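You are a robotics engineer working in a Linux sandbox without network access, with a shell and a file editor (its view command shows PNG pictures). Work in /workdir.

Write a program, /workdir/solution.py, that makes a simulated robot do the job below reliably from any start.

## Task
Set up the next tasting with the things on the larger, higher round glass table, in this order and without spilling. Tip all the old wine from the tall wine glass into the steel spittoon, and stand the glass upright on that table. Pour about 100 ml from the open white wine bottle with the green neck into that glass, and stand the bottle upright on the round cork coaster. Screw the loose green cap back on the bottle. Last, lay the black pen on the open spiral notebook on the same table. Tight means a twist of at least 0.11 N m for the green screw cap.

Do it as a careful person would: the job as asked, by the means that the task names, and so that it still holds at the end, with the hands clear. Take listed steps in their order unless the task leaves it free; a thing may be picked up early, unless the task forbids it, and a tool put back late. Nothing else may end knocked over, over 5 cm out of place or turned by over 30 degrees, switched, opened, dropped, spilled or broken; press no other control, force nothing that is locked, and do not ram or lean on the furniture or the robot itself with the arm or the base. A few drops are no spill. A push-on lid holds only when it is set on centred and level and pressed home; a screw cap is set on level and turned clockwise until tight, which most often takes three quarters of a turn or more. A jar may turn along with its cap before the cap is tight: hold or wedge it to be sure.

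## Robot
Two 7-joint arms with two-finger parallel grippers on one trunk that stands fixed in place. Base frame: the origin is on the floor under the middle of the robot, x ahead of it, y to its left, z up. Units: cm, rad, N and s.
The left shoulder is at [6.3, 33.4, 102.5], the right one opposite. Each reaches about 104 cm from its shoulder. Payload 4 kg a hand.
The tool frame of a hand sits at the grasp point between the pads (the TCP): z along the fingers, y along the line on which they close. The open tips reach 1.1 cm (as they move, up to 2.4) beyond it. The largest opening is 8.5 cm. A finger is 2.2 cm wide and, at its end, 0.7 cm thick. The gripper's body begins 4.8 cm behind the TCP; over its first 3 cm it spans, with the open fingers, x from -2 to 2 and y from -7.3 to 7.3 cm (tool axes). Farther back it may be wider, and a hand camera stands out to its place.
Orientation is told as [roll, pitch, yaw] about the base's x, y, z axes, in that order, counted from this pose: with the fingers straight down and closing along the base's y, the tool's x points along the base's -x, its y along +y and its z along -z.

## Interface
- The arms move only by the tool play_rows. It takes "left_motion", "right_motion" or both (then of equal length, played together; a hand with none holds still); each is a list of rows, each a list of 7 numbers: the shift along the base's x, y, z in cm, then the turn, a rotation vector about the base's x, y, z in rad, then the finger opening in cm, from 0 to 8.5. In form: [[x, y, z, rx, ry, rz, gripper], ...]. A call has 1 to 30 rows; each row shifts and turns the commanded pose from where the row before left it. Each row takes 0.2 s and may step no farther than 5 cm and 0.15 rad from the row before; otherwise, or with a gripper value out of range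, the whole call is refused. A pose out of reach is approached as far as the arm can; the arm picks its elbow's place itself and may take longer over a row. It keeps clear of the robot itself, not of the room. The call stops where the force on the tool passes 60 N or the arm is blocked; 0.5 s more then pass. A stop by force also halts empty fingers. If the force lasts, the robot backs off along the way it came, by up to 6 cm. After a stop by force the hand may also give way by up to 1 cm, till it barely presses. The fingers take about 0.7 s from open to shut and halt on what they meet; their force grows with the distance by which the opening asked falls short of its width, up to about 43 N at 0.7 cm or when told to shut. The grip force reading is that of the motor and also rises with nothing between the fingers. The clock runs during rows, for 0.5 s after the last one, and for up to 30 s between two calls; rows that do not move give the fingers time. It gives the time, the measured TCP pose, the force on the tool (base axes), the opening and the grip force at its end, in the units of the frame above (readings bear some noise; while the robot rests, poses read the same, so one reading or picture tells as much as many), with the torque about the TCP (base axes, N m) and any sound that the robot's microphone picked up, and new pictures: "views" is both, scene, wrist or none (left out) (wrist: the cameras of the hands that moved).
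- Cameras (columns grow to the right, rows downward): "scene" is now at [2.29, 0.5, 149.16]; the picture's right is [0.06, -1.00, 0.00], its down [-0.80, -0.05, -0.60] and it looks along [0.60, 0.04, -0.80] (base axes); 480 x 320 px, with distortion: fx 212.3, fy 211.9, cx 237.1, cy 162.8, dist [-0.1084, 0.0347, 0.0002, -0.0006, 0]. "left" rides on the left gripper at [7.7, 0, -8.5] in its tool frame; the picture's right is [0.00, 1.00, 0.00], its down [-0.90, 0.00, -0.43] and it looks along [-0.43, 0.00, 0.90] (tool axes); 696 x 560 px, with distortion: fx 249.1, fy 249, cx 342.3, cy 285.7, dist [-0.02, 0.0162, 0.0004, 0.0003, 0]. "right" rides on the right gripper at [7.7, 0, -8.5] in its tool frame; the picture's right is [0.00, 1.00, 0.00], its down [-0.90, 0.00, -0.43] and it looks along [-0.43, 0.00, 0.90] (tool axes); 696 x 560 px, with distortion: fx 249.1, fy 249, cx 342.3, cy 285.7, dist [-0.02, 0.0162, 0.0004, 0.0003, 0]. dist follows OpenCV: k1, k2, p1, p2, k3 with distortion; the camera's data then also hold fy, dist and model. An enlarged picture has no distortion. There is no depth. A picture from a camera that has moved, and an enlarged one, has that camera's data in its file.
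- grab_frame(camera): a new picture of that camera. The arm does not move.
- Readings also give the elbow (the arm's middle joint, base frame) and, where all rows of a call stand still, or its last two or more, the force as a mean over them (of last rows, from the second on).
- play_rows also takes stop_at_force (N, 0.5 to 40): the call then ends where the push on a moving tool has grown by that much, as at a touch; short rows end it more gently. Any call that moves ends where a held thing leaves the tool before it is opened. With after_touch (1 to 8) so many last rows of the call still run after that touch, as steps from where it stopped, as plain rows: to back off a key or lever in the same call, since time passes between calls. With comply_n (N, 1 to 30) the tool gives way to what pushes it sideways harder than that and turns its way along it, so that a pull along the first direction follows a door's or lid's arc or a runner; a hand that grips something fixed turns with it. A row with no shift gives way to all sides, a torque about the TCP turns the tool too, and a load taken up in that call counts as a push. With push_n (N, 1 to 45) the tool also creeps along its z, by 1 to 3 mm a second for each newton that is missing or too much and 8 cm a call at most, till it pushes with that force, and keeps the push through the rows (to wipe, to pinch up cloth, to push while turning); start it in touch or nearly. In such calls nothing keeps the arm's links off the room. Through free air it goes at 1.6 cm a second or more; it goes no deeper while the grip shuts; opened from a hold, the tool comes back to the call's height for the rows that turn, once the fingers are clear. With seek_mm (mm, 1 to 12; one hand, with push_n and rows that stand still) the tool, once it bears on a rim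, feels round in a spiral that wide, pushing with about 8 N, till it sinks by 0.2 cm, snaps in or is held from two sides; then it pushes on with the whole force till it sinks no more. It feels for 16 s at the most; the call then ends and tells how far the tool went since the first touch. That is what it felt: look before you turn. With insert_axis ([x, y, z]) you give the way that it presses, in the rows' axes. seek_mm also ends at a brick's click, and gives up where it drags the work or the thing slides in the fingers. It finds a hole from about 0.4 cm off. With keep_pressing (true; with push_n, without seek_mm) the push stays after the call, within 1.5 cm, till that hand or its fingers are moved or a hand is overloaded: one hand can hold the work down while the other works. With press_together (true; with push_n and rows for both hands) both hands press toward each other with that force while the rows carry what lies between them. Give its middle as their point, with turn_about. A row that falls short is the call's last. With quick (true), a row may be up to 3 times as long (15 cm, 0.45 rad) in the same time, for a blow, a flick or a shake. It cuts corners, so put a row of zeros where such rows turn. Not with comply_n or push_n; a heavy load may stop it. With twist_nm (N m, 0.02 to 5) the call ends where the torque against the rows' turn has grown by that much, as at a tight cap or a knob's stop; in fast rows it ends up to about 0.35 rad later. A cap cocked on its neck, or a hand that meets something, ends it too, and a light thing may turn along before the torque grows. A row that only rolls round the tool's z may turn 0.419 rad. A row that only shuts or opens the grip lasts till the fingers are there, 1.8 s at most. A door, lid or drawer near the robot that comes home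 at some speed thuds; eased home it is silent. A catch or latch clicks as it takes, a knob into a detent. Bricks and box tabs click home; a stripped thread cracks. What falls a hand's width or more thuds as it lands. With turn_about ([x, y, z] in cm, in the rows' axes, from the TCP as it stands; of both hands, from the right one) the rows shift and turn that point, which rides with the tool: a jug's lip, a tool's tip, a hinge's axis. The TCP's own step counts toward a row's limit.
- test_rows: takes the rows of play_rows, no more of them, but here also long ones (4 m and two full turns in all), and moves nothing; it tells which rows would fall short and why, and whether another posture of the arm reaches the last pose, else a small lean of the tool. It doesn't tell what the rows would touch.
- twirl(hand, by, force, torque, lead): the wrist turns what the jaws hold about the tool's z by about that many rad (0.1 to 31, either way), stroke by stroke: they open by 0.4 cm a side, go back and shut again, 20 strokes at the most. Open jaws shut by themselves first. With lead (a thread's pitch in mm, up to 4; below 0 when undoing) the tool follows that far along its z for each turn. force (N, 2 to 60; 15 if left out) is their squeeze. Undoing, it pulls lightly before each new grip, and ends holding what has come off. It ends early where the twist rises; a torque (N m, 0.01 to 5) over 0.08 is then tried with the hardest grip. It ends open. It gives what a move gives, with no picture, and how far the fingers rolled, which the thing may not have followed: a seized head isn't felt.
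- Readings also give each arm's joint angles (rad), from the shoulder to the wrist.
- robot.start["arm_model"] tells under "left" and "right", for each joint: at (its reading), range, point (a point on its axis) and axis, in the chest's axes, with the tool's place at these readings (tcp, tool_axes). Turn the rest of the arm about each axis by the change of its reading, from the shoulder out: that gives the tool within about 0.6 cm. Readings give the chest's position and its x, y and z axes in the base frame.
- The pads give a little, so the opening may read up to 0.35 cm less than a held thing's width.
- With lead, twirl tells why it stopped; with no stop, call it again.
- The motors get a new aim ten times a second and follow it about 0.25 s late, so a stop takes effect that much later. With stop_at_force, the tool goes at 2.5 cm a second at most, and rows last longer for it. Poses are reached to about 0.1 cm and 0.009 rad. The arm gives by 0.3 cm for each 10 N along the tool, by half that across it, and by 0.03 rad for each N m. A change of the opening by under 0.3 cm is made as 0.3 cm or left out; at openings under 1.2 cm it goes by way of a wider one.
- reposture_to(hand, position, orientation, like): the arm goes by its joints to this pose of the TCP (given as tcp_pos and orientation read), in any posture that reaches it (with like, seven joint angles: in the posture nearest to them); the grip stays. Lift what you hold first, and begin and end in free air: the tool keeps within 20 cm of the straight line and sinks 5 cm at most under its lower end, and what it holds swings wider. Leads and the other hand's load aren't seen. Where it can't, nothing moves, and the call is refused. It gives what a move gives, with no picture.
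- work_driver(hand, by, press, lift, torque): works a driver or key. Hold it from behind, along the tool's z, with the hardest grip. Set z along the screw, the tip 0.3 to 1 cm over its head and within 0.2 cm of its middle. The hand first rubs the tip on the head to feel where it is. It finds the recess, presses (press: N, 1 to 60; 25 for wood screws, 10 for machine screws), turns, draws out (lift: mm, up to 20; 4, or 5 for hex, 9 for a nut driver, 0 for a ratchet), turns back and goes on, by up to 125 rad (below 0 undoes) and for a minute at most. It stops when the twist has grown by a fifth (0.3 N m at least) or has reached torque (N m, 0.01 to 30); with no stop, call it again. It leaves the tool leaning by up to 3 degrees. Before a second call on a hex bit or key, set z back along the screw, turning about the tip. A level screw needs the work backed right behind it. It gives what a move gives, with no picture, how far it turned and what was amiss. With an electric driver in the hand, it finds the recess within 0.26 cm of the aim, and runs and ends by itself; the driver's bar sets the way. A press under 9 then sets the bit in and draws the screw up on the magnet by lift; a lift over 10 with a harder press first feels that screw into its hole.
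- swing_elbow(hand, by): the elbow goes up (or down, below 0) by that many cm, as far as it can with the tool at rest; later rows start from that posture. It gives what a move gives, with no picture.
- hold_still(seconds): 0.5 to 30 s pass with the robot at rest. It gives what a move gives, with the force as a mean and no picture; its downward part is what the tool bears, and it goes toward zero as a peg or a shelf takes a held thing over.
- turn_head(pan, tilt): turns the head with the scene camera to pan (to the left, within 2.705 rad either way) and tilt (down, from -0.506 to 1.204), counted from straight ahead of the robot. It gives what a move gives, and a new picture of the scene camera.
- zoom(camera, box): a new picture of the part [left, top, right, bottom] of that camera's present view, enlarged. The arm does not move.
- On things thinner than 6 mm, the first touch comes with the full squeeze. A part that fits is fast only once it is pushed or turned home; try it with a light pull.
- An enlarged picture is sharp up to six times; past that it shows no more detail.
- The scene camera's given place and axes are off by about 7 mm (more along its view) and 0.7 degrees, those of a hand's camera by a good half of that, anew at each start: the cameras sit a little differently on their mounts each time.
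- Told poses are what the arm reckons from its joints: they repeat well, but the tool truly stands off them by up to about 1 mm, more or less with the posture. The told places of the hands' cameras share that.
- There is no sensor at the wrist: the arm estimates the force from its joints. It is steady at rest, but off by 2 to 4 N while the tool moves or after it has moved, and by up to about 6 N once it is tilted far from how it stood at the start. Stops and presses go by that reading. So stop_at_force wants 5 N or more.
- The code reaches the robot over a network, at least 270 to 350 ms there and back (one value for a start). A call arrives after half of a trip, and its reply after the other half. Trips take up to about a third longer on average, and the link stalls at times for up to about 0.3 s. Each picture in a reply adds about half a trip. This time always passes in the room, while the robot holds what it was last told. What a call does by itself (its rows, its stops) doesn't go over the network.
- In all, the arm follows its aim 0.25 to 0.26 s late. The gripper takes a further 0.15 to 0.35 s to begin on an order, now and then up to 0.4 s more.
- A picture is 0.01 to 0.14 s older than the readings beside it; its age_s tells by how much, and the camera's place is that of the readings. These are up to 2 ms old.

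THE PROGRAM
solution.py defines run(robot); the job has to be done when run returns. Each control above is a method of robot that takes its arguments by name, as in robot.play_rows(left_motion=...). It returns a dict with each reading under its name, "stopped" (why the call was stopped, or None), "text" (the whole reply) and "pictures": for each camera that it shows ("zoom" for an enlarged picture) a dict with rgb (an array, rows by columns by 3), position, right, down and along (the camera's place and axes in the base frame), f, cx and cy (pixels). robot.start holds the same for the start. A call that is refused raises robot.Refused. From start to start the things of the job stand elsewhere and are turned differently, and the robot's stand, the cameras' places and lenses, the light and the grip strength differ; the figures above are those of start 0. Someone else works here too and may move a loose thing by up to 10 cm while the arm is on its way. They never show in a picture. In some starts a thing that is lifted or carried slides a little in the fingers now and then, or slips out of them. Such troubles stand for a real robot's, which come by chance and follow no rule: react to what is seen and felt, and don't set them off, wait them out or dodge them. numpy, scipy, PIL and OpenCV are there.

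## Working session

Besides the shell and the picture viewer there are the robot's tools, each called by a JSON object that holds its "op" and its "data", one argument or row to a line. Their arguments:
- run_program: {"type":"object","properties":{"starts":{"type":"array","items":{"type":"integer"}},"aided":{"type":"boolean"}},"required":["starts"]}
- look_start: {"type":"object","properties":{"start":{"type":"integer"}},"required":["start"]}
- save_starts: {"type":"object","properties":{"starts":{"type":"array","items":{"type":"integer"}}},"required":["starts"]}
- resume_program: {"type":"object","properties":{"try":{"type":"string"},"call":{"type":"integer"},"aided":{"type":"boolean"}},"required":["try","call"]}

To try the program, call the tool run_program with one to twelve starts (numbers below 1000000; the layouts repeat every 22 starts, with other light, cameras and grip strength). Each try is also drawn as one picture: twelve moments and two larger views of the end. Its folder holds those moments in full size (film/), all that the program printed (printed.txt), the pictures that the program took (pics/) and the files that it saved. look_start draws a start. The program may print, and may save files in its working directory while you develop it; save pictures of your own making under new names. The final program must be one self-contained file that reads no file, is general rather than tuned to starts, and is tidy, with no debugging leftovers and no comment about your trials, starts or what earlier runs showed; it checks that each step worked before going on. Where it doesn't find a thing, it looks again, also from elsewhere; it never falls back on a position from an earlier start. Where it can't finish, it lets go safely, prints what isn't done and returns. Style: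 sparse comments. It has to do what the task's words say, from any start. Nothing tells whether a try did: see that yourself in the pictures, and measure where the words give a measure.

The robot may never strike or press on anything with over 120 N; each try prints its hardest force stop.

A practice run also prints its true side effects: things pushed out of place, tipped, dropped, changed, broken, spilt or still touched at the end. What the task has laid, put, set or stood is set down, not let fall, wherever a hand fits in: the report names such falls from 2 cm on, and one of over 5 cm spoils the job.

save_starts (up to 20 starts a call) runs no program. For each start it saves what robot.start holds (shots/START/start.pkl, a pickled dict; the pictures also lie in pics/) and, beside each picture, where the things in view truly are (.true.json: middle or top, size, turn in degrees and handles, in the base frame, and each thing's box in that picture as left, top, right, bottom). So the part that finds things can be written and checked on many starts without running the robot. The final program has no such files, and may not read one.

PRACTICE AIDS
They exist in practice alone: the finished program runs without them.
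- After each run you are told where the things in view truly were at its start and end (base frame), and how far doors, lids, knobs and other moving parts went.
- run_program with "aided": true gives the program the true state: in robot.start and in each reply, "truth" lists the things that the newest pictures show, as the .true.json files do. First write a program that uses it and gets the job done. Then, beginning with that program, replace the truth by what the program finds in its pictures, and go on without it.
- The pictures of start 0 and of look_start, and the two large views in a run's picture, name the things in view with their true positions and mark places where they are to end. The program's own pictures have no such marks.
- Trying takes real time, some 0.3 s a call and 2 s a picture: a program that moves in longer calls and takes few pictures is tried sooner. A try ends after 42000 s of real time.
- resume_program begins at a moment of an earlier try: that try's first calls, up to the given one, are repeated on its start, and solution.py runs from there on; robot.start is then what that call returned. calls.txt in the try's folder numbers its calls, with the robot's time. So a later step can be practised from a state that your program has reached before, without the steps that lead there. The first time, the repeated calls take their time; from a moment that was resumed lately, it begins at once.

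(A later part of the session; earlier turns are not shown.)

```bash
cd /workdir; cat dev/src/30_view.py dev/src/35_fit.py
```

```text
# ---------------------------------------------------------------- pictures

def hidden(eye, points, balls, cylinders):
    """Which points one of the balls or cylinders hides from the eye."""
    rays = (points.reshape(-1, 3) - eye).astype(np.float32)
    length = norm(rays, axis=1)
    covered = np.zeros(len(rays), bool)
    offsets, size = balls[:, :3] - eye, balls[:, 3] + .25
    distance = norm(offsets, axis=1)
    for offset, d, r in zip(offsets.astype(np.float32), distance, size):
        if d > r + .5:
            covered |= (rays @ offset > length * np.sqrt(d * d - r * r)) & (length > d - r)
    rise = np.where(np.abs(rays[:, 2]) < 1e-4, 1e-4, rays[:, 2])
    flat = (rays[:, :2] ** 2).sum(1) + 1e-6
    for x, y, r, bottom, top in cylinders:
        offset = (np.array([x, y]) - eye[:2]).astype(np.float32)
        ends = (bottom - eye[2]) / rise, (top - eye[2]) / rise
        enter, leave = np.maximum(np.minimum(*ends), 0), np.minimum(np.maximum(*ends), 1)
        t = np.clip(rays[:, :2] @ offset / flat, enter, leave)
        covered |= (enter < leave) & (((rays[:, :2] * t[:, None] - offset) ** 2).sum(1) < (r + .3) ** 2)
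    return covered.reshape(points.shape[:-1])


class View:
    """A picture with its camera. `mount` is that camera's error: a shift and a turn in its own axes."""

    def __init__(self, picture, camera, mount, blockers):
        self.camera, self.mount, self.blockers = camera, mount, blockers
        self.rgb = picture['rgb'].astype(np.float32)
        self.told_position = np.array(picture['position'], float)
        self.told_axes = Rotation.from_matrix([picture['right'], picture['down'], picture['along']]).as_matrix()
        self.focal = np.array([picture['f'], picture.get('fy', picture['f'])])
        self.centre = np.array([picture['cx'], picture['cy']])
        self.dist = np.array(picture.get('dist', np.zeros(5)))
        self.table_colour = None
        self.blurred = {}

    @property
    def position(self):
        return self.told_position + self.mount[:3] @ self.told_axes

    def project(self, points, mount=None):
        mount = self.mount if mount is None else mount
        local = ((points - self.told_position) @ self.told_axes.T - mount[:3]) @ spun(mount[3:])
        xy = np.clip(local[..., :2] / np.maximum(local[..., 2:], 1e-3), -3, 3)
        if self.dist.any():
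            x, y = xy[..., 0], xy[..., 1]
            (k1, k2, p1, p2, _), r = self.dist, x * x + y * y
            xy = xy * (1 + k1 * r + k2 * r * r)[..., None]
            xy += np.stack([2 * p1 * x * y + p2 * (r + 2 * x * x), p1 * (r + 2 * y * y) + 2 * p2 * x * y], -1)
        return xy * self.focal + self.centre

    def pixel_size(self, point):
        return float(norm(point - self.position) / self.focal[0])

    def sample(self, points, blur=0.):
        """The colours at a two-dimensional array of points, blurred over so many cm, and which are in the picture."""
        sigma = round(max(.6, blur / self.pixel_size(points.reshape(-1, 3).mean(0))), 1)
        if sigma not in self.blurred:
            self.blurred[sigma] = cv2.GaussianBlur(self.rgb, (0, 0), sigma)
        uv = self.project(points).astype(np.float32)
        inside = ((uv > 1) & (uv < np.array(self.rgb.shape[1::-1]) - 2)).all(-1)
        return cv2.remap(self.blurred[sigma], uv, None, cv2.INTER_LINEAR, borderMode=cv2.BORDER_REPLICATE), inside

    def tint(self, colours):
        """Log colours relative to the table top's."""
        return np.log(colours + 12) - np.log(self.table_colour + 12)

    def hidden(self, points, cylinders=()):
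        return hidden(self.position, points, self.blockers, cylinders)


class Cameras:
    def __init__(self, link, arms):
        self.link, self.arms = link, arms
        self.mounts = {name: np.zeros(6) for name in CAMERAS}
        self.wide = {name: self.view(link.robot.start['pictures'][name], name) for name in self.mounts}
        self.start_poses = {name: arm.pose for name, arm in arms.items()}

    def view(self, picture, camera, subject=None):
        return View(picture, camera, self.mounts[camera], np.vstack([arm.balls(subject) for arm in self.arms.values()]))

    def on_tool(self, camera):
        """The pose of a hand's camera in its tool frame."""
        view = self.wide[camera]
        return inv(self.start_poses[camera]) @ pose(view.told_position, view.told_axes.T)

    def motion(self, camera):
        """How a camera has moved since the start."""
        return self.arms[camera].pose @ inv(self.start_poses[camera]) if camera in HANDS else np.eye(4)

    def eye(self, camera):
        return carry(self.motion(camera), self.wide[camera].position)

    def in_sight(self, camera, points, cylinders, subject=None):
        wide = self.wide[camera]
        uv = wide.project(carry(inv(self.motion(camera)), points))
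        blockers = np.vstack([arm.balls(subject) for arm in self.arms.values()])
        return ((uv > 0) & (uv < wide.rgb.shape[1::-1])).all(1) & ~hidden(self.eye(camera), points, blockers, cylinders)

    def look(self, camera, points, subject=None):
        """A picture enlarged on the points, or None if they are outside the camera's field."""
        wide, points = self.wide[camera], carry(inv(self.motion(camera)), points)
        size = np.array(wide.rgb.shape[1::-1])
        uv = wide.project(points)
        low, high = np.clip(uv.min(0), 0, size), np.clip(uv.max(0), 0, size)
        if (high - low).min() < 3:
            return None
        half = size / 2 * np.clip(((high - low) / size).max(), 1 / 6, 1)
        middle = np.clip((low + high) / 2, half, size - half)
        box = [int(round(v)) for v in (*(middle - half), *(middle + half))]
        if half[0] > .42 * size[0]:
            return self.view(self.link('grab_frame', camera=camera)['pictures'][camera], camera, subject)
        return self.view(self.link('zoom', camera=camera, box=box)['pictures']['zoom'], camera, subject)


def around(xy, radius, bottom, top):
    """Points on a cylinder, to aim a camera at."""
    rim = radius * heading(np.arange(0, 360, 30))
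    return np.vstack([at(xy, bottom) + rim, at(xy, top) + rim])
# ---------------------------------------------------------------- finding things

# What marks a thing out, as a function of its tint; each is about 1 on the thing and 0 or less on the table.
def green(t):
    return (t[..., 1] - np.maximum(t[..., 0], t[..., 2])) / .3


def orange(t):
    return np.minimum((t[..., 0] - t[..., 2]) / .7, (t[..., 0] - t[..., 1]) / .35)


def bright(t):
    return t[..., :2].mean(-1) / .2


def dark(t):
    return -t.mean(-1) / 1.2


def black(t):
    return np.clip(dark(t) * 2.5 - 1.9, 0, 1)


def thin(t):
    return cv2.morphologyEx(dark(t), cv2.MORPH_TOPHAT, cv2.getStructuringElement(cv2.MORPH_ELLIPSE, (9, 9))) * 2.5


def outline(name, eye):
    """A thing's edges as seen from eye, in its own frame. Each part: its mark, points, outward directions, tangents."""
    def ring(mark, r, z, n, side=0):
        """A level circle, or only its near (1) or far (-1) part, where it bounds a wall."""
        out = heading(np.arange(n) * 360 / n)
        out = out[side * (out @ eye - r) >= 0]
        return mark, r * out + z * UP, out - side * UP / 2, np.cross(UP, out)

    def walls(mark, r0, z0, r1, z1, n):
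        r, z = np.tile(np.linspace((r0, z0), (r1, z1), n), (2, 1)).T
        slope = (r1 - r0) / (z1 - z0)
        cosine = (r - slope * (z - eye[2])) / np.hypot(*eye[:2])
        out = heading(bearing(eye) + np.repeat([-1, 1], n) * np.degrees(np.arccos(cosine.clip(-1, 1))))
        keep = abs(cosine) < .9
        return mark, (r[:, None] * out + z[:, None] * UP)[keep], out[keep], (slope * out + UP)[keep]

    def line(mark, a, b, out, n):
        return mark, np.linspace(a, b, n), np.tile(out, (n, 1)), np.tile(b - a, (n, 1))

    if name == 'table':
        return [ring(bright, TABLE_R, 0, 90, -1), ring(bright, TABLE_R, -.4, 90, 1)]
    if name == 'coaster':
        return [ring(orange, COASTER_R - .04, COASTER_H, 40)]
    if name == 'cap':
        return [ring(green, CAP_R - .06, CAP_H - .05, 20, -1), ring(green, CAP_R - .06, 0, 20, 1),
                walls(green, CAP_R, .3, CAP_R, CAP_H - .3, 4)]
    if name == 'bottle' and np.hypot(*eye[:2]) < 11 and eye[2] > BOTTLE_H:
        return [ring(green, NECK_R, SLEEVE[0], 60, 1), ring(lambda t: -green(t), MOUTH_R, SLEEVE[1], 60, 1)]
    if name == 'bottle':
        return [ring(green, NECK_R, SLEEVE[0], 24, 1), walls(green, NECK_R, SLEEVE[0] + .4, NECK_R, SLEEVE[1] - .4, 12),
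                walls(None, BOTTLE_R, 2, BOTTLE_R, 19, 10)]
    if name == 'spittoon':
        return [ring(black, 5.92, SPITTOON_H, 48, -1), ring(black, 5.98, SPITTOON_H + .1, 48, 1),
                ring(None, SPITTOON_FOOT_R, 0, 30, 1), walls(None, 5.53, 1, 6.09, 7.5, 8),
                walls(None, 6.14, 8.5, 6.28, 19, 8)]
    if name == 'glass':
        return [ring(None, FOOT_R, .15, 36), ring(None, RIM_R - .04, GLASS_H, 20), ring(None, 4.2, 12.35, 24, 1),
                walls(None, 4.11, 14, 2.85, GLASS_H - .6, 12), walls(None, .32, 2.5, .32, 7.5, 8)]
    if name == 'pen':
        side, half = unit(np.cross([1, 0, 0], eye - PEN_R * UP)), np.array([.35 * PEN_LENGTH, 0, 0])
        return [line(dark, PEN_R * (UP + out) - half, PEN_R * (UP + out) + half, out, 14) for out in (-side, side)]
    corners = np.array([(1, 1, 2), (-1, 1, 2), (-1, -1, 2), (1, -1, 2)]) * (*BOOK_SIZE, PAGE_H) / 2
    return [line(bright, .95 * a + .05 * b, .05 * a + .95 * b, (a + b) * (1, 1, 0), 14)
            for a, b in zip(corners, np.roll(corners, -1, 0))]


class Sighting:
    """How strong an edge one view shows at each offset across a thing's outline."""

    def __init__(self, view, name, place, reach, cylinders):
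        self.view, self.name = view, name
        marks, *parts = zip(*outline(name, carry(inv(place), view.position)))
        part = np.repeat(np.arange(len(marks)), [len(p) for p in parts[0]])
        points, outward, tangents = (np.vstack(p) @ place[:3, :3].T for p in parts)
        points += place[:3, 3]
        normals = unit(np.cross(tangents, points - view.position))
        normals *= np.sign((normals * outward).sum(1, keepdims=True))
        self.pixel = view.pixel_size(points.mean(0))
        self.step = max(self.pixel / 2, .02)
        n = int(np.ceil(reach / self.step))
        self.offsets = np.arange(-n, n + 1) * self.step
        across = np.arange(-n - 4, n + 5)[:, None] * self.step
        colours, inside = view.sample(points[:, None] + normals[:, None] * across)
        strength = norm(colours[:, 2:-6] - colours[:, 6:-2], axis=-1) / norm(view.table_colour) / .03
        for i, mark in enumerate(marks):
            if mark:
                marked = mark(view.tint(colours[part == i]))
                strength[part == i] *= np.clip((marked[:, :-8] - marked[:, 8:]) * 4 - .6, 0, 1) / 2
        seen = inside[:, n + 4] & ~view.hidden(points, cylinders)
        self.points, self.normals, self.strength = points[seen], normals[seen], (strength * inside[:, 4:-4])[seen]
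        self.part = part[seen]

    def edges(self):
        """The offset of the best edge at each point, and whether there is one."""
        rows = np.arange(len(self.points))
        nearness = 1 - .5 * (self.offsets / self.offsets[-1]) ** 2
        k = (np.sqrt(self.strength) * nearness).argmax(1).clip(1, len(self.offsets) - 2)
        before, peak, after = (self.strength[rows, k + i] for i in (-1, 0, 1))
        fine = (before - after) / np.minimum(before - 2 * peak + after, -1e-6) / 2
        return self.offsets[k] + fine.clip(-1, 1) * self.step, (peak > 1) & (abs(fine) < 1)

    def agreement(self, shifts):
        """How much edge lies on the outline after each of the shifts."""
        k = np.rint((shifts @ self.normals.T - self.offsets[0]) / self.step).astype(int).clip(0, len(self.offsets) - 1)
        return (self.strength / (1 + self.strength))[np.arange(len(self.points)), k].sum(1)


def adjust(sightings, places, priors, mounts=None, frame=None):
    """One robust least-squares step that moves the places, and the cameras' mounts if given, onto the edges seen.

    priors gives for each thing its expected place and how far it may be off: three shifts and three turns,
    in that frame if one is given.
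    """
    frames = {name: pose(places[name][:3, 3]) if frame is None else frame for name in priors}
    keys = [*priors, *(mounts or ())]
    column = {key: slice(6 * i, 6 * i + 6) for i, key in enumerate(keys)}
    spread, known = np.zeros(6 * len(keys)), np.zeros(6 * len(keys))
    for name, (expected, freedom) in priors.items():
        back = inv(frames[name]) @ expected @ inv(places[name]) @ frames[name]
        spread[column[name]], known[column[name]] = freedom, np.concatenate(difference(np.eye(4), back))
    for name, mount in (mounts or {}).items():
        spread[column[name]], known[column[name]] = MOUNT_ERROR[name], -mount
    blocks, offsets = [], []
    for s in sightings:
        offset, found = s.edges()
        points, normals = s.points[found], s.normals[found]
        block = np.zeros((len(points), len(spread)))
        axes, origin = frames[s.name][:3, :3], frames[s.name][:3, 3]
        block[:, column[s.name]] = np.hstack([normals @ axes, np.cross(points - origin, normals) @ axes])
        if mounts:
            axes, origin = s.view.told_axes.T, s.view.position
            block[:, column[s.view.camera]] = -np.hstack([normals @ axes, np.cross(points - origin, normals) @ axes])
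        noise = np.hypot(EDGE_ERROR.get(s.name, .04), s.pixel / 2)
        blocks.append(block * spread / noise)
        offsets.append(offset[found] / noise)
    a, b = np.vstack(blocks), np.concatenate(offsets)
    prior = known / np.maximum(spread, 1e-9) * (spread > 0)
    step = np.zeros(len(spread))
    for softness in (8, 4, 2, 1.5, 1, 1, 1):
        weights = .3 / (1 + ((b - a @ step) / softness) ** 2)
        step = np.linalg.solve((a.T * weights) @ a + np.eye(len(step)), (a.T * weights) @ b + prior)
    step *= spread
    for name in priors:
        shift, spin = np.split(step[column[name]], 2)
        places[name] = frames[name] @ pose(shift, spun(spin)) @ inv(frames[name]) @ places[name]
    for name, mount in (mounts or {}).items():
        mount += step[column[name]]


class Chart:
    """A square map of a level plane, on which the views vote for where a thing is."""

    def __init__(self, centre, half, z, cell=.4):
        self.cell, steps = cell, np.arange(-half, half, cell)
        self.points = np.stack(np.broadcast_arrays(centre[0] + steps[:, None], centre[1] + steps, z), -1)
        self.radius = np.hypot(steps[:, None], steps)

    def distance(self, x, y):
        return norm(self.points[..., :2] - (x, y), axis=-1)

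    def stencil(self, half, yaw=0.):
        """Coordinates along and across yaw, for a kernel."""
        n = int(half / self.cell)
        x, y = np.mgrid[-n:n + 1, -n:n + 1] * self.cell
        c, s, _ = heading(yaw)
        return c * x + s * y, c * y - s * x

    def layers(self, views, cylinders):
        for view in views:
            colours, inside = view.sample(self.points, self.cell / 2)
            if inside.any():
                yield view.tint(colours), inside & ~view.hidden(self.points, cylinders)

    def evidence(self, views, mark, cylinders=()):
        """From -1 to 1 for each view that sees a cell, summed; and the number of those views."""
        votes, count = np.zeros((2, *self.radius.shape))
        for tint, seen in self.layers(views, cylinders):
            votes += seen * np.clip(2 * mark(tint) - 1, -1, 1)
            count += seen
        return votes, count

    @staticmethod
    def mean(votes, kernel):
        return cv2.filter2D(votes, -1, kernel / kernel.sum(), borderType=cv2.BORDER_CONSTANT)

    def blob(self, votes, inner, outer):
        return self.mean(votes, inner) - self.mean(votes, outer & ~inner) / 2

    def disc(self, votes, radius, margin):
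        r = np.hypot(*self.stencil(radius + margin))
        return self.blob(votes, r < radius, r < radius + margin)

    def circle(self, views, radius, cylinders, contrast):
        """How well edges of any kind line up on a circle round each cell."""
        x, y = self.stencil(radius + 1)
        band = np.exp(-((np.hypot(x, y) - radius) / self.cell / 1.2) ** 2)
        kernel = band / band.sum() * np.exp(-2j * np.arctan2(y, x))
        field = np.zeros(self.radius.shape, complex)
        for tint, seen in self.layers(views, cylinders):
            dx, dy = np.gradient(tint, axis=(0, 1))
            squared = ((dx + 1j * dy) ** 2).sum(-1)
            field += seen * squared / (abs(squared) + contrast ** 2)
        real, imaginary = (cv2.filter2D(part(field).copy(), -1, part(kernel).copy()) for part in (np.real, np.imag))
        return real - imaginary

    def peaks(self, scores, yaws=(0,), count=3):
        """The best places on a stack of score maps, one map for each yaw."""
        best, found = np.max(scores, 0), []
        for _ in range(count):
            cell = np.unravel_index(best.argmax(), best.shape)
            found.append(pose(at(self.points[cell], TABLE_Z), turn(UP, yaws[np.argmax([s[cell] for s in scores])])))
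            best = np.where(norm(self.points - self.points[cell], axis=-1) < 2, -np.inf, best)
        return found
```

```bash
cd /workdir; cat dev/src/40_scene.py
```

```text
class Scene:
    """Where the things stand, as the cameras last showed."""

    def __init__(self, cameras):
        self.cameras, self.places, self.lost, self.table_colours = cameras, {}, set(), {}

    def spot(self, name):
        return self.places[name][:3, 3]

    def cylinders(self, skip=(), names=('bottle', 'spittoon', 'glass')):
        return np.array([(*carry(place, (low + high) / 2 * UP)[:2], r, place[2, 3] + low, place[2, 3] + high)
                         for name, place in self.places.items() if name in names and name not in skip
                         for r, low, high in SHAPES[name]]).reshape(-1, 5)

    def flat_cylinders(self, skip=()):
        """The table, then the low things on it."""
        rows = [(*self.spot('table')[:2], TABLE_R, TABLE_Z - 3, TABLE_Z), *self.cylinders(skip, ('cap', 'coaster'))]
        patches = {'pen': ([(x, 0, 0) for x in np.linspace(-6.3, 6.3, 12)], .8, 2 * PEN_R),
                   'notebook': ([(x, y, 0) for x in np.linspace(-13, 13, 8) for y in np.linspace(-8, 8, 5)], 2.9, 1.2)}
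        for name, (points, r, height) in patches.items():
            if name in self.places and name not in skip:
                rows += [(x, y, r, TABLE_Z, z + height) for x, y, z in carry(self.places[name], points)]
        return np.array(rows)

    def room(self):
        return np.vstack([STAND, np.add(FURNITURE, (*self.spot('table')[:2], 0, 0, 0))])

    def underlay(self, spot):
        """The thickness of the coaster or the notebook, if one of them lies at that spot."""
        if 'coaster' in self.places and apart(spot, self.spot('coaster')) < COASTER_R:
            return COASTER_H
        if 'notebook' in self.places:
            x, y, _ = carry(inv(self.places['notebook']), spot)
            if abs(x) < BOOK_SIZE[0] / 2 and abs(y) < BOOK_SIZE[1] / 2:
                return PAGE_H if x < 0 else COVER_H
        return 0.

    def expose(self, view):
        """Notes what colour the bare table has in a view."""
        chart = Chart(self.spot('table'), TABLE_R, TABLE_Z, 1)
        points = chart.points[chart.radius < TABLE_R - 2]
        points = points[to_cylinders(np.pad(points, ((0, 0), (0, 1)))[:, None], self.flat_cylinders()[1:]) > .5]
        colours, inside = view.sample(points[None])
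        colours = colours[inside & ~view.hidden(points, self.cylinders())]
        colours = colours[colours[:, 1] > 1.08 * colours[:, 0]]
        if len(colours) > 15:
            self.table_colours[view.camera] = np.median(colours[colours.sum(1) >= np.percentile(colours.sum(1), 25)], 0)
        view.table_colour = self.table_colours.get(view.camera, TABLE_COLOUR)
        return view

    def find_table(self, views):
        chart = Chart((57, 0), 55, TABLE_Z, .7)
        for view in views:
            view.table_colour = TABLE_COLOUR
        self.places['table'] = chart.peaks([chart.circle(views, TABLE_R, (), .2)])[0]
        self.fit(['table'], [self.expose(view) for view in views], (3, 1.5))

    def candidates(self, name, views):
        """The places on the table that look most like the thing."""
        table, tall = self.spot('table'), self.cylinders([name])
        height = {'bottle': np.mean(SLEEVE), 'spittoon': SPITTOON_H, 'cap': 1.2}.get(name, .6)
        half, overhang = (TABLE_R + 16, 3) if name == 'notebook' else (TABLE_R + 5, -1)
        chart = Chart(table, half, TABLE_Z + height, .25 if name in ('pen', 'glass') else .4)
        beyond = 99. * (chart.radius > TABLE_R + overhang)
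        if name == 'glass':
            rings = ((.15, FOOT_R), (12.5, 4.2), (GLASS_H, RIM_R))
            score = sum(Chart(table, half, TABLE_Z + z, chart.cell).circle(views, r, tall, .02) for z, r in rings)
            for x, y, r, _, _ in tall:
                beyond[chart.distance(x, y) < r + 2.5] = 99
            return chart.peaks([score - beyond], count=4)
        if name == 'notebook':
            yaws = np.arange(0, 180, 5)
            return chart.peaks(self.notebook_scores(chart, views, yaws) - beyond, yaws, 1)
        if name == 'pen':
            yaws = np.arange(0, 180, 4)
            return chart.peaks(self.pen_scores(chart, views, yaws) - beyond, yaws)
        mark, radius = {'bottle': (green, NECK_R), 'spittoon': (black, 5.9), 'coaster': (orange, COASTER_R),
                        'cap': (green, CAP_R)}[name]
        return chart.peaks([chart.disc(chart.evidence(views, mark, tall)[0], radius, 2) - beyond])

    def notebook_scores(self, chart, views, yaws):
        found = (chart.evidence(views, mark, self.cylinders()) for mark in (bright, lambda t: -t.mean(-1) * 4))
        (pages, spine), scores = (votes / (count + .5) for votes, count in found), []
        for yaw in yaws:
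            x, y = np.abs(chart.stencil(22, yaw))
            edge = np.maximum(x - BOOK_SIZE[0] / 2, y - BOOK_SIZE[1] / 2)
            scores.append(chart.blob(pages, edge < 0, edge < 2.5)
                          + chart.blob(spine, (x < .5) & (edge < 0), (x < 3) & (edge < 0)) / 3)
        return np.array(scores)

    def pen_scores(self, chart, views, yaws):
        votes, count = chart.evidence(views, thin, self.cylinders())
        usable = chart.radius < TABLE_R - .3
        for x, y, r, _, _ in self.cylinders((), ('cap', 'coaster')):
            usable &= chart.distance(x, y) > r + .5
        if 'notebook' in self.places:
            x, y, _ = np.abs(carry(inv(self.places['notebook']), chart.points)).transpose(2, 0, 1)
            edge = np.maximum(x - BOOK_SIZE[0] / 2, y - BOOK_SIZE[1] / 2)
            usable = usable & (edge > 1.2) | (edge < -.6) & (x > 1.3)
        votes, scores = votes / (count + .5), []
        votes = np.where(usable, np.maximum(votes, votes / 2), -.1)
        for yaw in yaws:
            x, y = np.abs(chart.stencil(9, yaw))
            bar, flanks = (x < 6) & (y < .4), (x < 6) & (y > .9) & (y < 1.6)
            scores.append(chart.mean(votes, bar) - chart.mean(np.maximum(votes, 0), flanks))
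        return np.array(scores)

    def sightings(self, name, views, reach):
        return [Sighting(view, name, self.places[name], reach, self.cylinders([name])) for view in views]

    def fit(self, names, views, reaches=(.6, .35, .3), calibrate=False):
        priors = {name: (self.places[name], FREEDOM.get(name, (3, 3, 0, 0, 0, 0))) for name in names}
        for reach in reaches:
            adjust([s for name in names for s in self.sightings(name, views, reach)], self.places, priors,
                   self.cameras.mounts if calibrate else None)

    def settle(self, name, views, reach=1.5):
        """Slides a thing onto the edges near its place, and returns its support there."""
        if name in ('pen', 'notebook', 'spittoon'):
            self.fit([name], views, (reach, reach, .8))
        else:
            shifts = Chart((0, 0), reach, 0, .1).points.reshape(-1, 3)
            score = sum(s.agreement(shifts) for s in self.sightings(name, views, 1.5 * reach))
            self.places[name] = shifted(self.places[name], shifts[np.argmax(score - .3 * norm(shifts, axis=1))])
        self.fit([name], views, (.4, .3))
        return self.support(name, views)

    def support(self, name, views):
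        """The share of a thing's outline that shows as edges, and how many of its points are in view."""
        hits = []
        for s in self.sightings(name, views, .8):
            offsets, found = s.edges()
            hits += list(found & (abs(offsets) < max(2 * EDGE_ERROR.get(name, .07), s.pixel)))
        return float(np.mean(hits)) if hits else 0., len(hits)

    def find(self, name, views):
        """Searches the whole table for a thing; if that fails its old place is kept."""
        old, rated = self.places.get(name), []
        rival = 0 if old is None else self.support(name, views)[0] + .08
        for place in self.candidates(name, views):
            rise = self.underlay(place[:3, 3]) if name in ('bottle', 'glass', 'cap', 'pen') else 0
            self.places[name] = shifted(place, rise * UP)
            share, count = self.settle(name, views)
            if share >= SUPPORT[name] and count >= 10 and (share > rival or apart(self.spot(name), old[:2, 3]) < 2):
                rated.append((share, self.places[name]))
        del self.places[name]
        if rated or old is not None:
            self.places[name] = max(rated[:1 if name != 'glass' else None], key=lambda r: r[0])[1] if rated else old
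        if rated and name == 'notebook' and self.ink(views) < 0:
            self.places[name] = rolled(self.places[name], 180)
        (self.lost.discard if rated else self.lost.add)(name)
        return bool(rated)

    def confirm(self, name, views, unless_within=0.):
        """Whether the views show a thing at about its place, which is then made exact; None if they cannot tell."""
        old = self.places[name]
        share, count = self.settle(name, views, 1.2)
        seen = share >= SUPPORT[name] and count >= 10
        if not seen or norm(self.spot(name) - old[:3, 3]) < unless_within:
            self.places[name] = old
        return seen or (False if count >= 20 else None)

    def look(self, cameras, points, subject=None):
        views = (self.cameras.look(camera, points, subject) for camera in cameras)
        return [self.expose(view) for view in views if view]

    def overview(self):
        return self.look(CAMERAS, around(self.spot('table'), TABLE_R + 2, TABLE_Z, TABLE_Z + SPITTOON_H))

    def close_up(self, name, cameras, margin=2.5):
        """Enlarged views of a thing, from those cameras that have some of it in sight."""
        place, views = self.places[name], []
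        for camera in cameras:
            parts = outline(name, carry(inv(place), self.cameras.eye(camera)))
            points = carry(place, np.vstack([part[1] for part in parts]))
            if self.cameras.in_sight(camera, points, self.cylinders([name]), name).sum() >= 10:
                padded = np.vstack([points + margin * s * e for s in (-1, 1) for e in np.eye(3)])
                views += self.look([camera], padded, name)
        return views

    def watch(self):
        """Looks whether anything has been moved, finds it anew, and returns the names of such things."""
        views, before = self.overview(), {name: self.spot(name) for name in SUPPORT if name in self.places}
        for name in before:
            seen = self.confirm(name, views, .6)
            if seen:
                self.lost.discard(name)
            elif seen is False or name in self.lost:
                self.find(name, views)
        return [name for name, spot in before.items() if apart(spot, self.spot(name)) > 2]

    def inspect(self, name, cameras):
        """Takes a thing's exact place from close by."""
        views = self.close_up(name, cameras)
        if not (views and self.confirm(name, views)):
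            self.lost.add(name)
            raise Trouble(f'the {name} is not where it was')
        return views

    def in_hand(self, arm, cameras=CAMERAS, unless_within=0.):
        """Measures how the held thing sits in the fingers. Returns whether it was seen."""
        name, expected = arm.held, arm.pose @ arm.grip
        self.places[name], (freedom, slides, pivots), rated = expected, PLAY[name], []
        views = self.close_up(name, cameras, 2.5 - min(slides) / 2)
        for slide, pivot in product(slides, pivots):
            self.places[name] = guess = arm.pose @ pose((0, 0, 0), turn((0, 1, 0), pivot)) @ arm.grip @ pose(slide * UP)
            for reach in (2, 1.5, .8, .4, .3) if views else ():
                adjust(self.sightings(name, views, reach), self.places, {name: (guess, freedom)}, frame=arm.pose)
            share, count = self.support(name, views)
            rated.append((share * (count >= 8) - .08 * bool(slide or pivot), self.places.pop(name)))
        share, place = max(rated, key=lambda r: r[0])
        if share >= SUPPORT[name] and norm((place - expected)[:3, 3]) > unless_within:
            arm.grip = inv(arm.pose) @ place
        return share >= SUPPORT[name]

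    def ink(self, views):
        """How much more blue writing the notebook has on its +x half: the cover's inside has some, the pad none."""
        x, y = np.mgrid[-14:14:.1, -9.5:9.5:.1]
        points, ink = carry(self.places['notebook'], np.stack([x, y, 0 * x + PAGE_H], -1)), 0
        for view in views:
            colours, inside = view.sample(points)
            tint = view.tint(colours)
            blue = tint[..., 2] - tint[..., :2].mean(-1)
            seen = inside & ~view.hidden(points, self.cylinders()) & (abs(x) > 1.5)
            if seen.any():
                ink += (np.sign(x) * np.clip(blue - np.median(blue[seen]) - .08, 0, .1))[seen].sum()
        return ink
```

```bash
cd /workdir; cat dev/src/50_steps.py dev/src/60_job.py
```

```text
# ---------------------------------------------------------------- handling

class Handler:
    """Looking round, taking things and putting them down."""

    def __init__(self, robot):
        self.link = Link(robot)
        self.arms = {name: Arm(self.link, name) for name in HANDS}
        self.left, self.right = self.arms.values()
        self.cameras = Cameras(self.link, self.arms)
        self.scene = Scene(self.cameras)
        self.planner = Planner(self.arms, self.scene)

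    def holder(self, name):
        return next((arm for arm in self.arms.values() if arm.held == name), None)

    def go_above(self, vantage):
        """Takes the free hands to a vantage point over the table."""
        ahead, aside, height, yaw = VANTAGES[vantage]
        for arm in self.arms.values():
            goal = pose(self.scene.spot('table') + (ahead, aside * arm.side, height), hanging_hand(yaw * arm.side))
            posture = None if arm.held else arm.posture_for(goal, HANGING)
            if posture is not None and not (arm.rest is HANGING and self.planner.glide(arm, posture)):
                self.planner.park(arm, HANGING)
                self.planner.glide(arm, posture)

    def survey(self):
        """Finds the table and the things on it, and with them how the cameras really sit."""
        scene, landmarks = self.scene, ['spittoon', 'bottle', 'coaster']
        scene.find_table(list(self.cameras.wide.values()))
        views = scene.overview()
        for vantage in range(len(VANTAGES)):
            self.go_above(vantage)
            views += scene.overview()
            for name in landmarks:
                scene.places[name] = scene.candidates(name, views)[0]
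            scene.fit(['table', *landmarks], views, (2, 1.5, 1, .6, .4, .3), calibrate=True)
            missing = [name for name in SUPPORT if not scene.find(name, views)]
            scene.fit([name for name in ('table', *SHAPES) if name not in missing], views, (.35, .3), calibrate=True)
            if not set(missing) - {'pen'}:
                return
            views = views[-3:]
        raise Trouble(f'the {missing[0]} cannot be found')

    def locate(self, name):
        """Looks whether anything has been moved; if this thing is not seen, looks for it from other places."""
        self.scene.watch()
        views = []
        for vantage in range(len(VANTAGES)):
            if name in self.scene.lost:
                self.go_above(vantage)
                views += self.scene.overview()
                self.scene.find(name, views)
        if name in self.scene.lost:
            raise Trouble(f'the {name} cannot be found')

    def arrive(self, arm, options, what, rest=None):
        """Moves to the beginning of the best option, and makes sure that nothing has changed on the way."""
        option = self.planner.begin(arm, options, what, rest)
        self.check_grip(arm)
        moved = self.scene.watch()
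        if moved:
            raise Trouble(f'the {moved[0]} has been moved')
        return option

    def take(self, arm, name, options, rest):
        """Each option has a leg from a place to look from to the grasp, and one that lifts."""
        scene, (arm.gap, width) = self.scene, GRASPS[name]
        planned = scene.places[name]
        reach, lift = self.arrive(arm, options, f'the {name}', rest).legs[:2]
        scene.inspect(name, [arm.name, 'scene'])
        mend = scene.places[name] @ inv(planned)
        arm.move(*(mend @ key for key in reach.keys), step=1.5)
        arm.width = arm.fingers(0)
        if abs(arm.width - width) > min(.4, .75 * width):
            arm.fingers(GRASPS[name][0])
            arm.move(mend @ reach.keys[0], step=1.5)
            scene.lost.add(name)
            raise Trouble(f'the fingers missed the {name}')
        arm.held, arm.grip = name, inv(arm.pose) @ scene.places.pop(name)
        if name != 'spittoon':
            arm.grip[1, 3] -= carry(arm.grip, UP * inv(arm.grip)[2, 3])[1]
        arm.move(*(mend @ key for key in lift.keys[1:]), step=1.2)
        arm.burden = arm.weight
        self.check_grip(arm)

    def check_grip(self, arm):
        name = arm.held
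        if name and arm.opening < arm.width - min(.4, arm.width / 2):
            self.let_go(arm, TABLE_Z)
            self.scene.lost.add(name)
            raise Trouble(f'the {name} slipped out of the fingers')

    def lower(self, arm, surface):
        """Lowers the held thing until the surface bears it."""
        touched = np.inf
        for _ in range(5):
            near = max(0, (arm.aim @ arm.grip)[2, 3] - surface - .8)
            if not arm.feel([*np.arange(.4, near, .4), *(near + np.arange(.15, 2.2, .15))], 7):
                break
            above = (arm.pose @ arm.grip)[2, 3] - surface
            if above < .35 or touched - above < .3:
                return
            touched = above
        arm.move(shifted(arm.aim, 3 * UP), step=1)
        raise Trouble(f'the {arm.held} met nothing to stand on')

    def let_go(self, arm, surface):
        """Opens the fingers and draws them off."""
        name, place = arm.held, arm.pose @ arm.grip
        arm.fingers(GRASPS[name][0])
        arm.held = None
        self.scene.places[name] = pose(at(place[:2, 3], surface), turn(UP, bearing(place[:3, 0])))
        arm.move(arm.aim @ pose((0, 0, -BACK_OFF)), step=2.5)

    def take_from_side(self, arm, name, height, pitches):
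        place, (gap, width), options = self.scene.places[name], GRASPS[name], []
        nearest = min(self.scene.cylinders([name]), key=lambda c: apart(c, place[:2, 3]) - c[2])
        lift = HOVER * UP + .9 * unit(at(place[:2, 3] - nearest[:2], 0))
        for yaw, pitch in product(range(-120, 121, 8), pitches):
            grasp = pose(place[:3, 3] + height * UP, level_hand(yaw) @ turn((0, -1, 0), pitch))
            options.append(Option([Leg([grasp @ pose((0, 0, -BACK_OFF)), grasp], gap, None, (name,)),
                                   Leg([grasp, shifted(grasp, lift)], width, None, (name,))]))
        self.take(arm, name, options, LEVEL)

    def bring(self, arm, spots, surface, skip=(), turns=range(-176, 181, 8), hover=HOVER):
        """Carries the held thing to just above the best of the spots, each given with its cost."""
        name, load, options = arm.held, arm.load, []
        yaw = bearing((arm.aim @ arm.grip)[:3, 0])
        for (cost, spot), by in product(spots, turns):
            down = arm.holding(pose(at(spot, surface), turn(UP, yaw + by)))
            if down[0, 2] > -.6:
                legs = [Leg([shifted(down, hover * UP), down], arm.width, load, ('table', *skip)),
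                        Leg([down, down @ pose((0, 0, -BACK_OFF))], GRASPS[name][0], None, skip)]
                options.append(Option(legs, cost + abs(by) / 30))
        self.arrive(arm, options, f'a place for the {name}', arm.rest)

    def stand(self, arm, spots, **how):
        self.bring(arm, spots, TABLE_Z, **how)
        self.lower(arm, TABLE_Z)
        self.let_go(arm, TABLE_Z)

    def room_at(self, spots, foot, belly, skip=()):
        """The gaps that a thing with these radii would keep at the spots: to flat things, and to tall ones."""
        spots = np.pad(spots, ((0, 0), (0, 1)))[:, None]
        return (to_cylinders(spots + (0, 0, .5, foot), self.scene.flat_cylinders()[1:]),
                to_cylinders(spots + (0, 0, 14, belly), self.scene.cylinders(skip)))

    def free_spots(self, foot, belly, cost, skip=()):
        """The cheapest free spots on the table, each with its cost."""
        chart = Chart(self.scene.spot('table'), TABLE_R, TABLE_Z, .4)
        spots = chart.points[chart.radius < TABLE_R - foot - 1]
        low, tall = self.room_at(spots, foot, belly, skip)
        costs, found = cost(spots) + np.maximum(0, 3 - tall) ** 2, []
        for i in np.flatnonzero((low > .3) & (tall > .8))[np.argsort(costs[(low > .3) & (tall > .8)])]:
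            if all(apart(spots[i], other) > .5 + .3 * len(found) for _, other in found):
                found.append((costs[i], spots[i]))
            if len(found) == 10:
                break
        return found

    def put_down(self, arm, room=1.5):
        """Stands what a hand holds on the nearest free spot."""
        radius = PEN_LENGTH / 2 if arm.held == 'pen' else max(r for r, _, _ in SHAPES[arm.held])
        here = arm.aim[:3, 3]
        self.stand(arm, self.free_spots(radius + .5, radius + room, lambda spots: norm(spots - here, axis=1)))
# ---------------------------------------------------------------- the job

def tipped(lip, towards, degrees, height, radius, yaw):
    """The place of a vessel, turned by yaw and tipped towards a bearing, whose rim has its lowest point at lip."""
    tilt = turn(heading(towards + 90), degrees)
    return pose(lip - tilt @ (radius * heading(towards) + height * UP), tilt @ turn(UP, yaw))


def tipping_legs(grip, places, gap, load, skip):
    """From upright through the places; the first swing is about the hand."""
    keys = [place @ inv(grip) for place in places]
    upright = Rotation.align_vectors([UP], [places[0][:3, 2]])[0].as_matrix()
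    return [Leg([pose(keys[0][:3, 3], upright @ keys[0][:3, :3]), *keys], gap, load, skip)]


def bottle_over(glass, towards, tilt, yaw):
    over = 1.3 + 3.3 * max(0, np.tan(np.radians(90 - tilt)))
    return tipped(glass + .4 * heading(towards) + (GLASS_H + over) * UP, towards, tilt, BOTTLE_H, MOUTH_R, yaw)


def likeness(a, b):
    """How alike the patterns in two brightness maps are, from -1 to 1."""
    a, b = np.diff(a, axis=1), np.diff(b, axis=1)
    both = np.isfinite(a + b)
    return np.corrcoef(a[both], b[both])[0, 1] if both.sum() > 300 else np.nan


def still_wine(view, foot):
    """How much wine is at rest in the glass, by the bright line where it meets the near wall; 0 if there is none."""
    facing = heading(bearing(view.position - foot) + np.arange(-58, 59, 2))
    colours, _ = view.sample(foot + LEVELS[:, None, None] * UP + RADII[:, None, None] * facing)
    light = np.log(colours[..., :2] + 25).mean(-1)
    line = np.minimum(light[5:-5] - light[:-10], light[5:-5] - light[10:]).clip(-.1, .1).mean(1) * (LEVELS[5:-5] > 10.5)
    return float(VOLUMES[5 + line.argmax()]) if line.max() > .02 else 0.


class Gauge:
    """Reads the wine in the glass while it runs, from a resting camera, by how far up the bowl's looks have changed."""

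    def __init__(self, view, foot, volume):
        across = np.arange(-5, 5, .08)
        self.distance, self.eye = apart(view.position, foot), view.position[2] - foot[2]
        self.points = foot + LEVELS[:, None, None] * UP + across[:, None] * heading(bearing(foot - view.position) + 90)
        self.bowl = (abs(across) < .85 * RADII[:, None]) & (VOLUMES >= volume)[:, None]
        self.beside = abs(across) > RADII[:, None] + .4
        self.volume, self.before = volume, self.patch(view)

    def patch(self, view):
        return np.log(view.sample(self.points, .05)[0] + 25)

    def read(self, view):
        change = self.patch(view) - self.before
        change = norm(change - np.median(change[self.beside], 0), axis=-1)
        top = np.cumsum((np.clip(change / .08 - 1.2, -1, 1) * self.bowl).sum(1)).argmax()
        far_edge = self.eye - (self.eye - LEVELS[top] + .04) * (1 + RADII[top] / self.distance)
        return max(self.volume, float(np.interp(far_edge, LEVELS, VOLUMES)))


class Tasting(Handler):
    """The steps of the job. Each may be begun again after a Trouble."""

    def __init__(self, robot):
        super().__init__(robot)
        self.tippings, self.poured, self.turned, self.pen_laid = 0, 0., 0., False
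        # The spittoon's home goes along with it when somebody else moves it from where it was left.
        self.spittoon_home, self.spittoon_left = np.zeros((2, 3))

    def spittoon_middle(self):
        return carry(self.scene.places['spittoon'], SPITTOON_H / 2 * UP)

    def spittoon_spots(self, cost):
        return self.free_spots(SPITTOON_FOOT_R, SPITTOON_R + .2, cost, ['spittoon'])

    def move_spittoon(self, cost):
        """Lifts the spittoon by its rim and stands it on the free spot that costs least."""
        arm, scene = self.right, self.scene
        if not arm.held:
            self.locate('spittoon')
            place, (gap, width), options = scene.places['spittoon'], GRASPS['spittoon'], []
            if self.spittoon_left is not None:
                self.spittoon_home = self.spittoon_home + self.spittoon_middle() - self.spittoon_left
                self.spittoon_left = self.spittoon_middle()
            for (price, spot), side, way in product(self.spittoon_spots(cost)[::3], range(0, 360, 15), (-90, 90)):
                grasp = place @ pose(SPITTOON_R * heading(side) + (SPITTOON_H - 1) * UP, hanging_hand(side + way))
                down = shifted(grasp, spot - place[:3, 3])
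                legs = [Leg([grasp @ pose((0, 0, -BACK_OFF)), grasp], gap, None, ('spittoon',)),
                        Leg([grasp, shifted(grasp, 2.5 * UP)], width, None, ('spittoon',)),
                        Leg([down, shifted(down, (BACK_OFF + 2) * UP)], gap, None, ('spittoon',))]
                options.append(Option(legs, price))
            self.take(arm, 'spittoon', options, HANGING)
        self.spittoon_left = None
        self.stand(arm, self.spittoon_spots(cost), turns=[0, -10, 10], hover=2.5)
        scene.inspect('spittoon', [arm.name, 'scene'])
        self.spittoon_left = self.spittoon_middle()

    def from_home(self, spots):
        return norm((spots - self.spittoon_home)[..., :2], axis=-1)

    def straying(self, spots):
        return 3 * self.from_home(spots) + 40 * np.maximum(0, self.from_home(spots) - 3.5) ** 2

    def clear_coaster(self):
        def in_the_way():
            return apart(self.scene.spot('coaster'), self.scene.spot('spittoon')) < BOTTLE_R + SPITTOON_R + .3
        if self.right.held == 'spittoon' or in_the_way():
            self.move_spittoon(self.straying)
            if in_the_way():
                raise Trouble('the spittoon still stands on the coaster')

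    def return_spittoon(self):
        if self.spittoon_left is None or self.from_home(self.spittoon_left) > 4.4:
            self.move_spittoon(self.straying)
            if self.from_home(self.spittoon_left) > 4.8:
                raise Trouble('the spittoon is not back in its place')

    def empty_glass(self):
        arm, scene = self.right, self.scene
        if not arm.held:
            self.locate('glass')
            self.planner.ready(self.left, LEVEL)
            self.take_from_side(arm, 'glass', GLASS_GRASP, (0, 9))
        self.locate('spittoon')
        mouth, load, options = carry(scene.places['spittoon'], SPITTOON_H * UP), arm.load, []
        for towards, skew in product(range(0, 360, 15), (-90, -65, -40, 40, 65, 90)):
            yaw = towards + skew - bearing(inv(arm.grip)[:3, 2])
            places = [tipped(mouth - 1.2 * heading(towards) + (2 + max(0, 4.7 * np.tan(np.radians(98 - tilt)))) * UP,
                             towards, tilt, GLASS_H, RIM_R, yaw) for tilt in (65, 80, 96, 112, 130)]
            options.append(Option(tipping_legs(arm.grip, places, arm.width, load, ()), (90 - abs(skew)) / 8))
        keys, grip = self.arrive(arm, options, 'the spittoon', LEVEL).legs[0].keys, arm.grip
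        scene.in_hand(arm, [arm.name, 'scene'], 1)
        if arm.grip is not grip:
            raise Trouble('the glass has slid in the fingers')
        scene.inspect('spittoon', CAMERAS)
        keys = [shifted(key, carry(scene.places['spittoon'], SPITTOON_H * UP) - mouth) for key in keys]
        try:
            arm.move(*keys[:2], swing=.08)
            arm.play(trace(keys[1:], 1, .035)[1:])
            arm.wait(2.5)
        finally:
            arm.play(trace([arm.aim, *[key for key in keys if key[2, 0] >= arm.aim[2, 0] - .01][::-1]], 2, .1)[1:])
        self.check_grip(arm)
        self.tippings += 1

    def pouring_options(self, glass, grip, skip):
        load, options = place_balls(grip, shape_balls('bottle')), []
        for towards, skew in product(range(-180, 1, 12), (30, 50, 70, 90, 105)):
            yaw = towards + skew - bearing(inv(grip)[:3, 2])
            places = [bottle_over(glass, towards, tilt, yaw) for tilt in (55, FIRST_TILT, 82, LAST_TILT)]
            legs = tipping_legs(grip, places, GRASPS['bottle'][1], load, skip)
            spare = BOTTLE_REACH - self.left.linkage.lever(legs[0].keys[-1])
            if spare > 0:
                options.append(Option(legs, abs(90 - skew) / 8 + 2 * max(0, 10 - spare), (towards, yaw)))
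        return options

    def glass_spots(self):
        """Free spots where the bottle can get at the glass, each with a cost; best on the near right side."""
        scene = self.scene
        radii, bearings = np.array(list(product((15, 17, 19, 21.5), range(148, 300, 6)))).T
        spots = scene.spot('table') + radii[:, None] * heading(bearings)
        low, tall = self.room_at(spots, FOOT_R, 4.3)
        costs = np.maximum(0, 4 - low) ** 2 + np.maximum(0, 7 - tall) ** 2 + 3 * np.maximum(0, abs(bearings - 232) - 42)
        costs += np.maximum(0, 17 - norm(spots - scene.spot('coaster'), axis=1)) ** 2 / 2
        grip, found = inv(pose(BOTTLE_GRASP * UP, level_hand(0))), []
        for i in np.argsort(costs):
            if low[i] > .8 and tall[i] > 1.5 and all(apart(spots[i], other) > 2.9 for _, other in found):
                pours = self.planner.rank(self.left, self.pouring_options(spots[i], grip, ('arm', 'bottle')), 2, LEVEL)
                found.append((costs[i] + (pours[-1].cost if len(pours) == 2 else np.inf), spots[i]))
            if sum(cost < np.inf for cost, _ in found) == 4:
                break
        return [(cost, spot) for cost, spot in found if cost < np.inf]

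    def stand_glass(self):
        if self.right.held:
            self.scene.watch()
            self.scene.in_hand(self.right, ['right', 'scene'], 1)
            self.stand(self.right, self.glass_spots())
        else:
            self.locate('glass')
        views = [view for view in self.scene.inspect('glass', CAMERAS) if view.camera == 'right']
        if any(still_wine(view, self.scene.spot('glass')) for view in views) and self.tippings < 2:
            self.empty_glass()
            self.stand_glass()

    def take_bottle(self):
        if self.left.held and inv(self.left.grip)[2, 3] > BOTTLE_GRASP + 4.5:
            self.put_down(self.left)
        if not self.left.held:
            self.locate('bottle')
            self.take_from_side(self.left, 'bottle', BOTTLE_GRASP, (0,))

    def watch_glass(self, towards):
        """Brings the right hand's camera beside the glass, so high that the pouring arm stays out of its background."""
        arm, scene, options = self.right, self.scene, []
        glass, camera = scene.spot('glass'), self.cameras.on_tool('right')[:3, 3]
        others = scene.cylinders(['glass']) + (0, 0, 3, 0, 0)
        for side, roll, pitch, distance in product(range(-170, -19, 10), (-90, 90), (0, 12), (22, 26)):
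            axes = level_hand(side + 180) @ turn((0, -1, 0), pitch) @ turn(UP, roll)
            eye = glass + distance * heading(side) + 15 * UP
            if not hidden(eye, glass[None] + 12 * UP, np.zeros((0, 4)), others)[0]:
                cost = max(0, 45 - abs(side - towards)) + max(0, abs(side - towards) - 90) + pitch / 6 + distance / 2
                options.append(Option([Leg([pose(eye - axes @ camera, axes)], arm.gap)], cost))
        self.planner.begin(arm, options, 'a view of the glass', LEVEL)

    def side_view(self):
        bowl = around(self.scene.spot('glass'), 5, TABLE_Z + 8, TABLE_Z + GLASS_H + 6)
        return self.scene.look(['right'], bowl, 'bottle')[0]

    def pour(self):
        arm, scene = self.left, self.scene
        if self.poured > MEASURE - SHORTFALL:
            return
        self.take_bottle()
        self.locate('glass')
        best = self.planner.rank(arm, self.pouring_options(scene.spot('glass'), arm.grip, ('arm',)), 1)
        if not best:
            raise Trouble('there is no clear way to pour')
        self.watch_glass(best[0].tag[0])
        option = self.arrive(arm, self.pouring_options(scene.spot('glass'), arm.grip, ()), 'the glass')
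        (upright, first), (towards, yaw) = option.legs[0].keys[:2], option.tag

        def tilted(degrees):
            return arm.holding(bottle_over(scene.spot('glass'), towards, degrees, yaw))
        try:
            arm.move(trace([upright, first])[-4], swing=.08)
            self.check_grip(arm)
            scene.inspect('glass', ['right', 'scene'])
            if not scene.in_hand(arm, ['right', 'scene']):
                raise Trouble('the bottle cannot be seen in the hand')
            arm.play(trace([arm.aim, *[tilted(t) for t in (55, 64, FIRST_TILT)]], 1.2, .04)[1:])
            self.dose(arm, tilted)
        finally:
            tilt = np.degrees(np.arccos((arm.aim @ arm.grip)[2, 2]))
            arm.play(trace([arm.aim, *[tilted(t) for t in (FIRST_TILT, 64, 55) if t < tilt], upright], 2, .09)[1:])

    def dose(self, arm, tilted):
        """Tips the bottle little by little until the glass holds the measure."""
        glass, tilt, flow = self.scene.spot('glass'), FIRST_TILT, 0.
        gauge = Gauge(self.side_view(), glass, self.poured)
        while tilt < LAST_TILT:
            if flow < (7 if self.poured < 60 else 4):
                tilt += 1.3 if self.poured == gauge.volume else .7
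            then = self.link.now()
            arm.play([tilted(tilt)])
            view = self.side_view()
            volume = gauge.read(view)
            if volume < gauge.volume + 1.5:
                gauge = Gauge(view, glass, gauge.volume)
                self.poured, flow = gauge.volume, 0.
                continue
            self.poured, flow = volume, max(.1, (volume - self.poured) / (self.link.now() - then))
            seconds = (MEASURE - volume) / flow - POUR_LAG
            if seconds < 1.5:
                arm.play([tilted(tilt)] * max(0, round(seconds / .2)) + [tilted(tilt - 3), tilted(tilt - 6)])
                arm.wait(1)
                view = self.side_view()
                self.poured = still_wine(view, glass) or gauge.read(view)
                if self.poured > MEASURE - SHORTFALL:
                    return
                arm.play([tilted(tilt - 3)])
        raise GiveUp('the bottle is empty')

    def stand_bottle(self):
        arm, scene, surface = self.left, self.scene, TABLE_Z + COASTER_H
        self.take_bottle()
        self.locate('coaster')
        coaster = scene.spot('coaster')
        spots = [(0, coaster)] + [(25 * r, coaster + r * heading(a)) for r in (.5, 1) for a in range(0, 360, 60)]
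        self.bring(arm, spots, surface, ('coaster',))
        if scene.confirm('coaster', scene.close_up('coaster', ['right', 'scene'])) is False:
            scene.lost.add('coaster')
            raise Trouble('the coaster is not where it was')
        if apart(scene.spot('coaster'), coaster) > .3:
            arm.move(shifted(arm.aim, scene.spot('coaster') - coaster))
        self.lower(arm, surface)
        self.let_go(arm, surface)
        scene.inspect('bottle', CAMERAS)
        if not self.bottle_on_coaster():
            raise Trouble('the bottle does not stand on the coaster')

    def bottle_on_coaster(self):
        return apart(self.scene.spot('bottle'), self.scene.spot('coaster')) < COASTER_R - BOTTLE_R + .3
```

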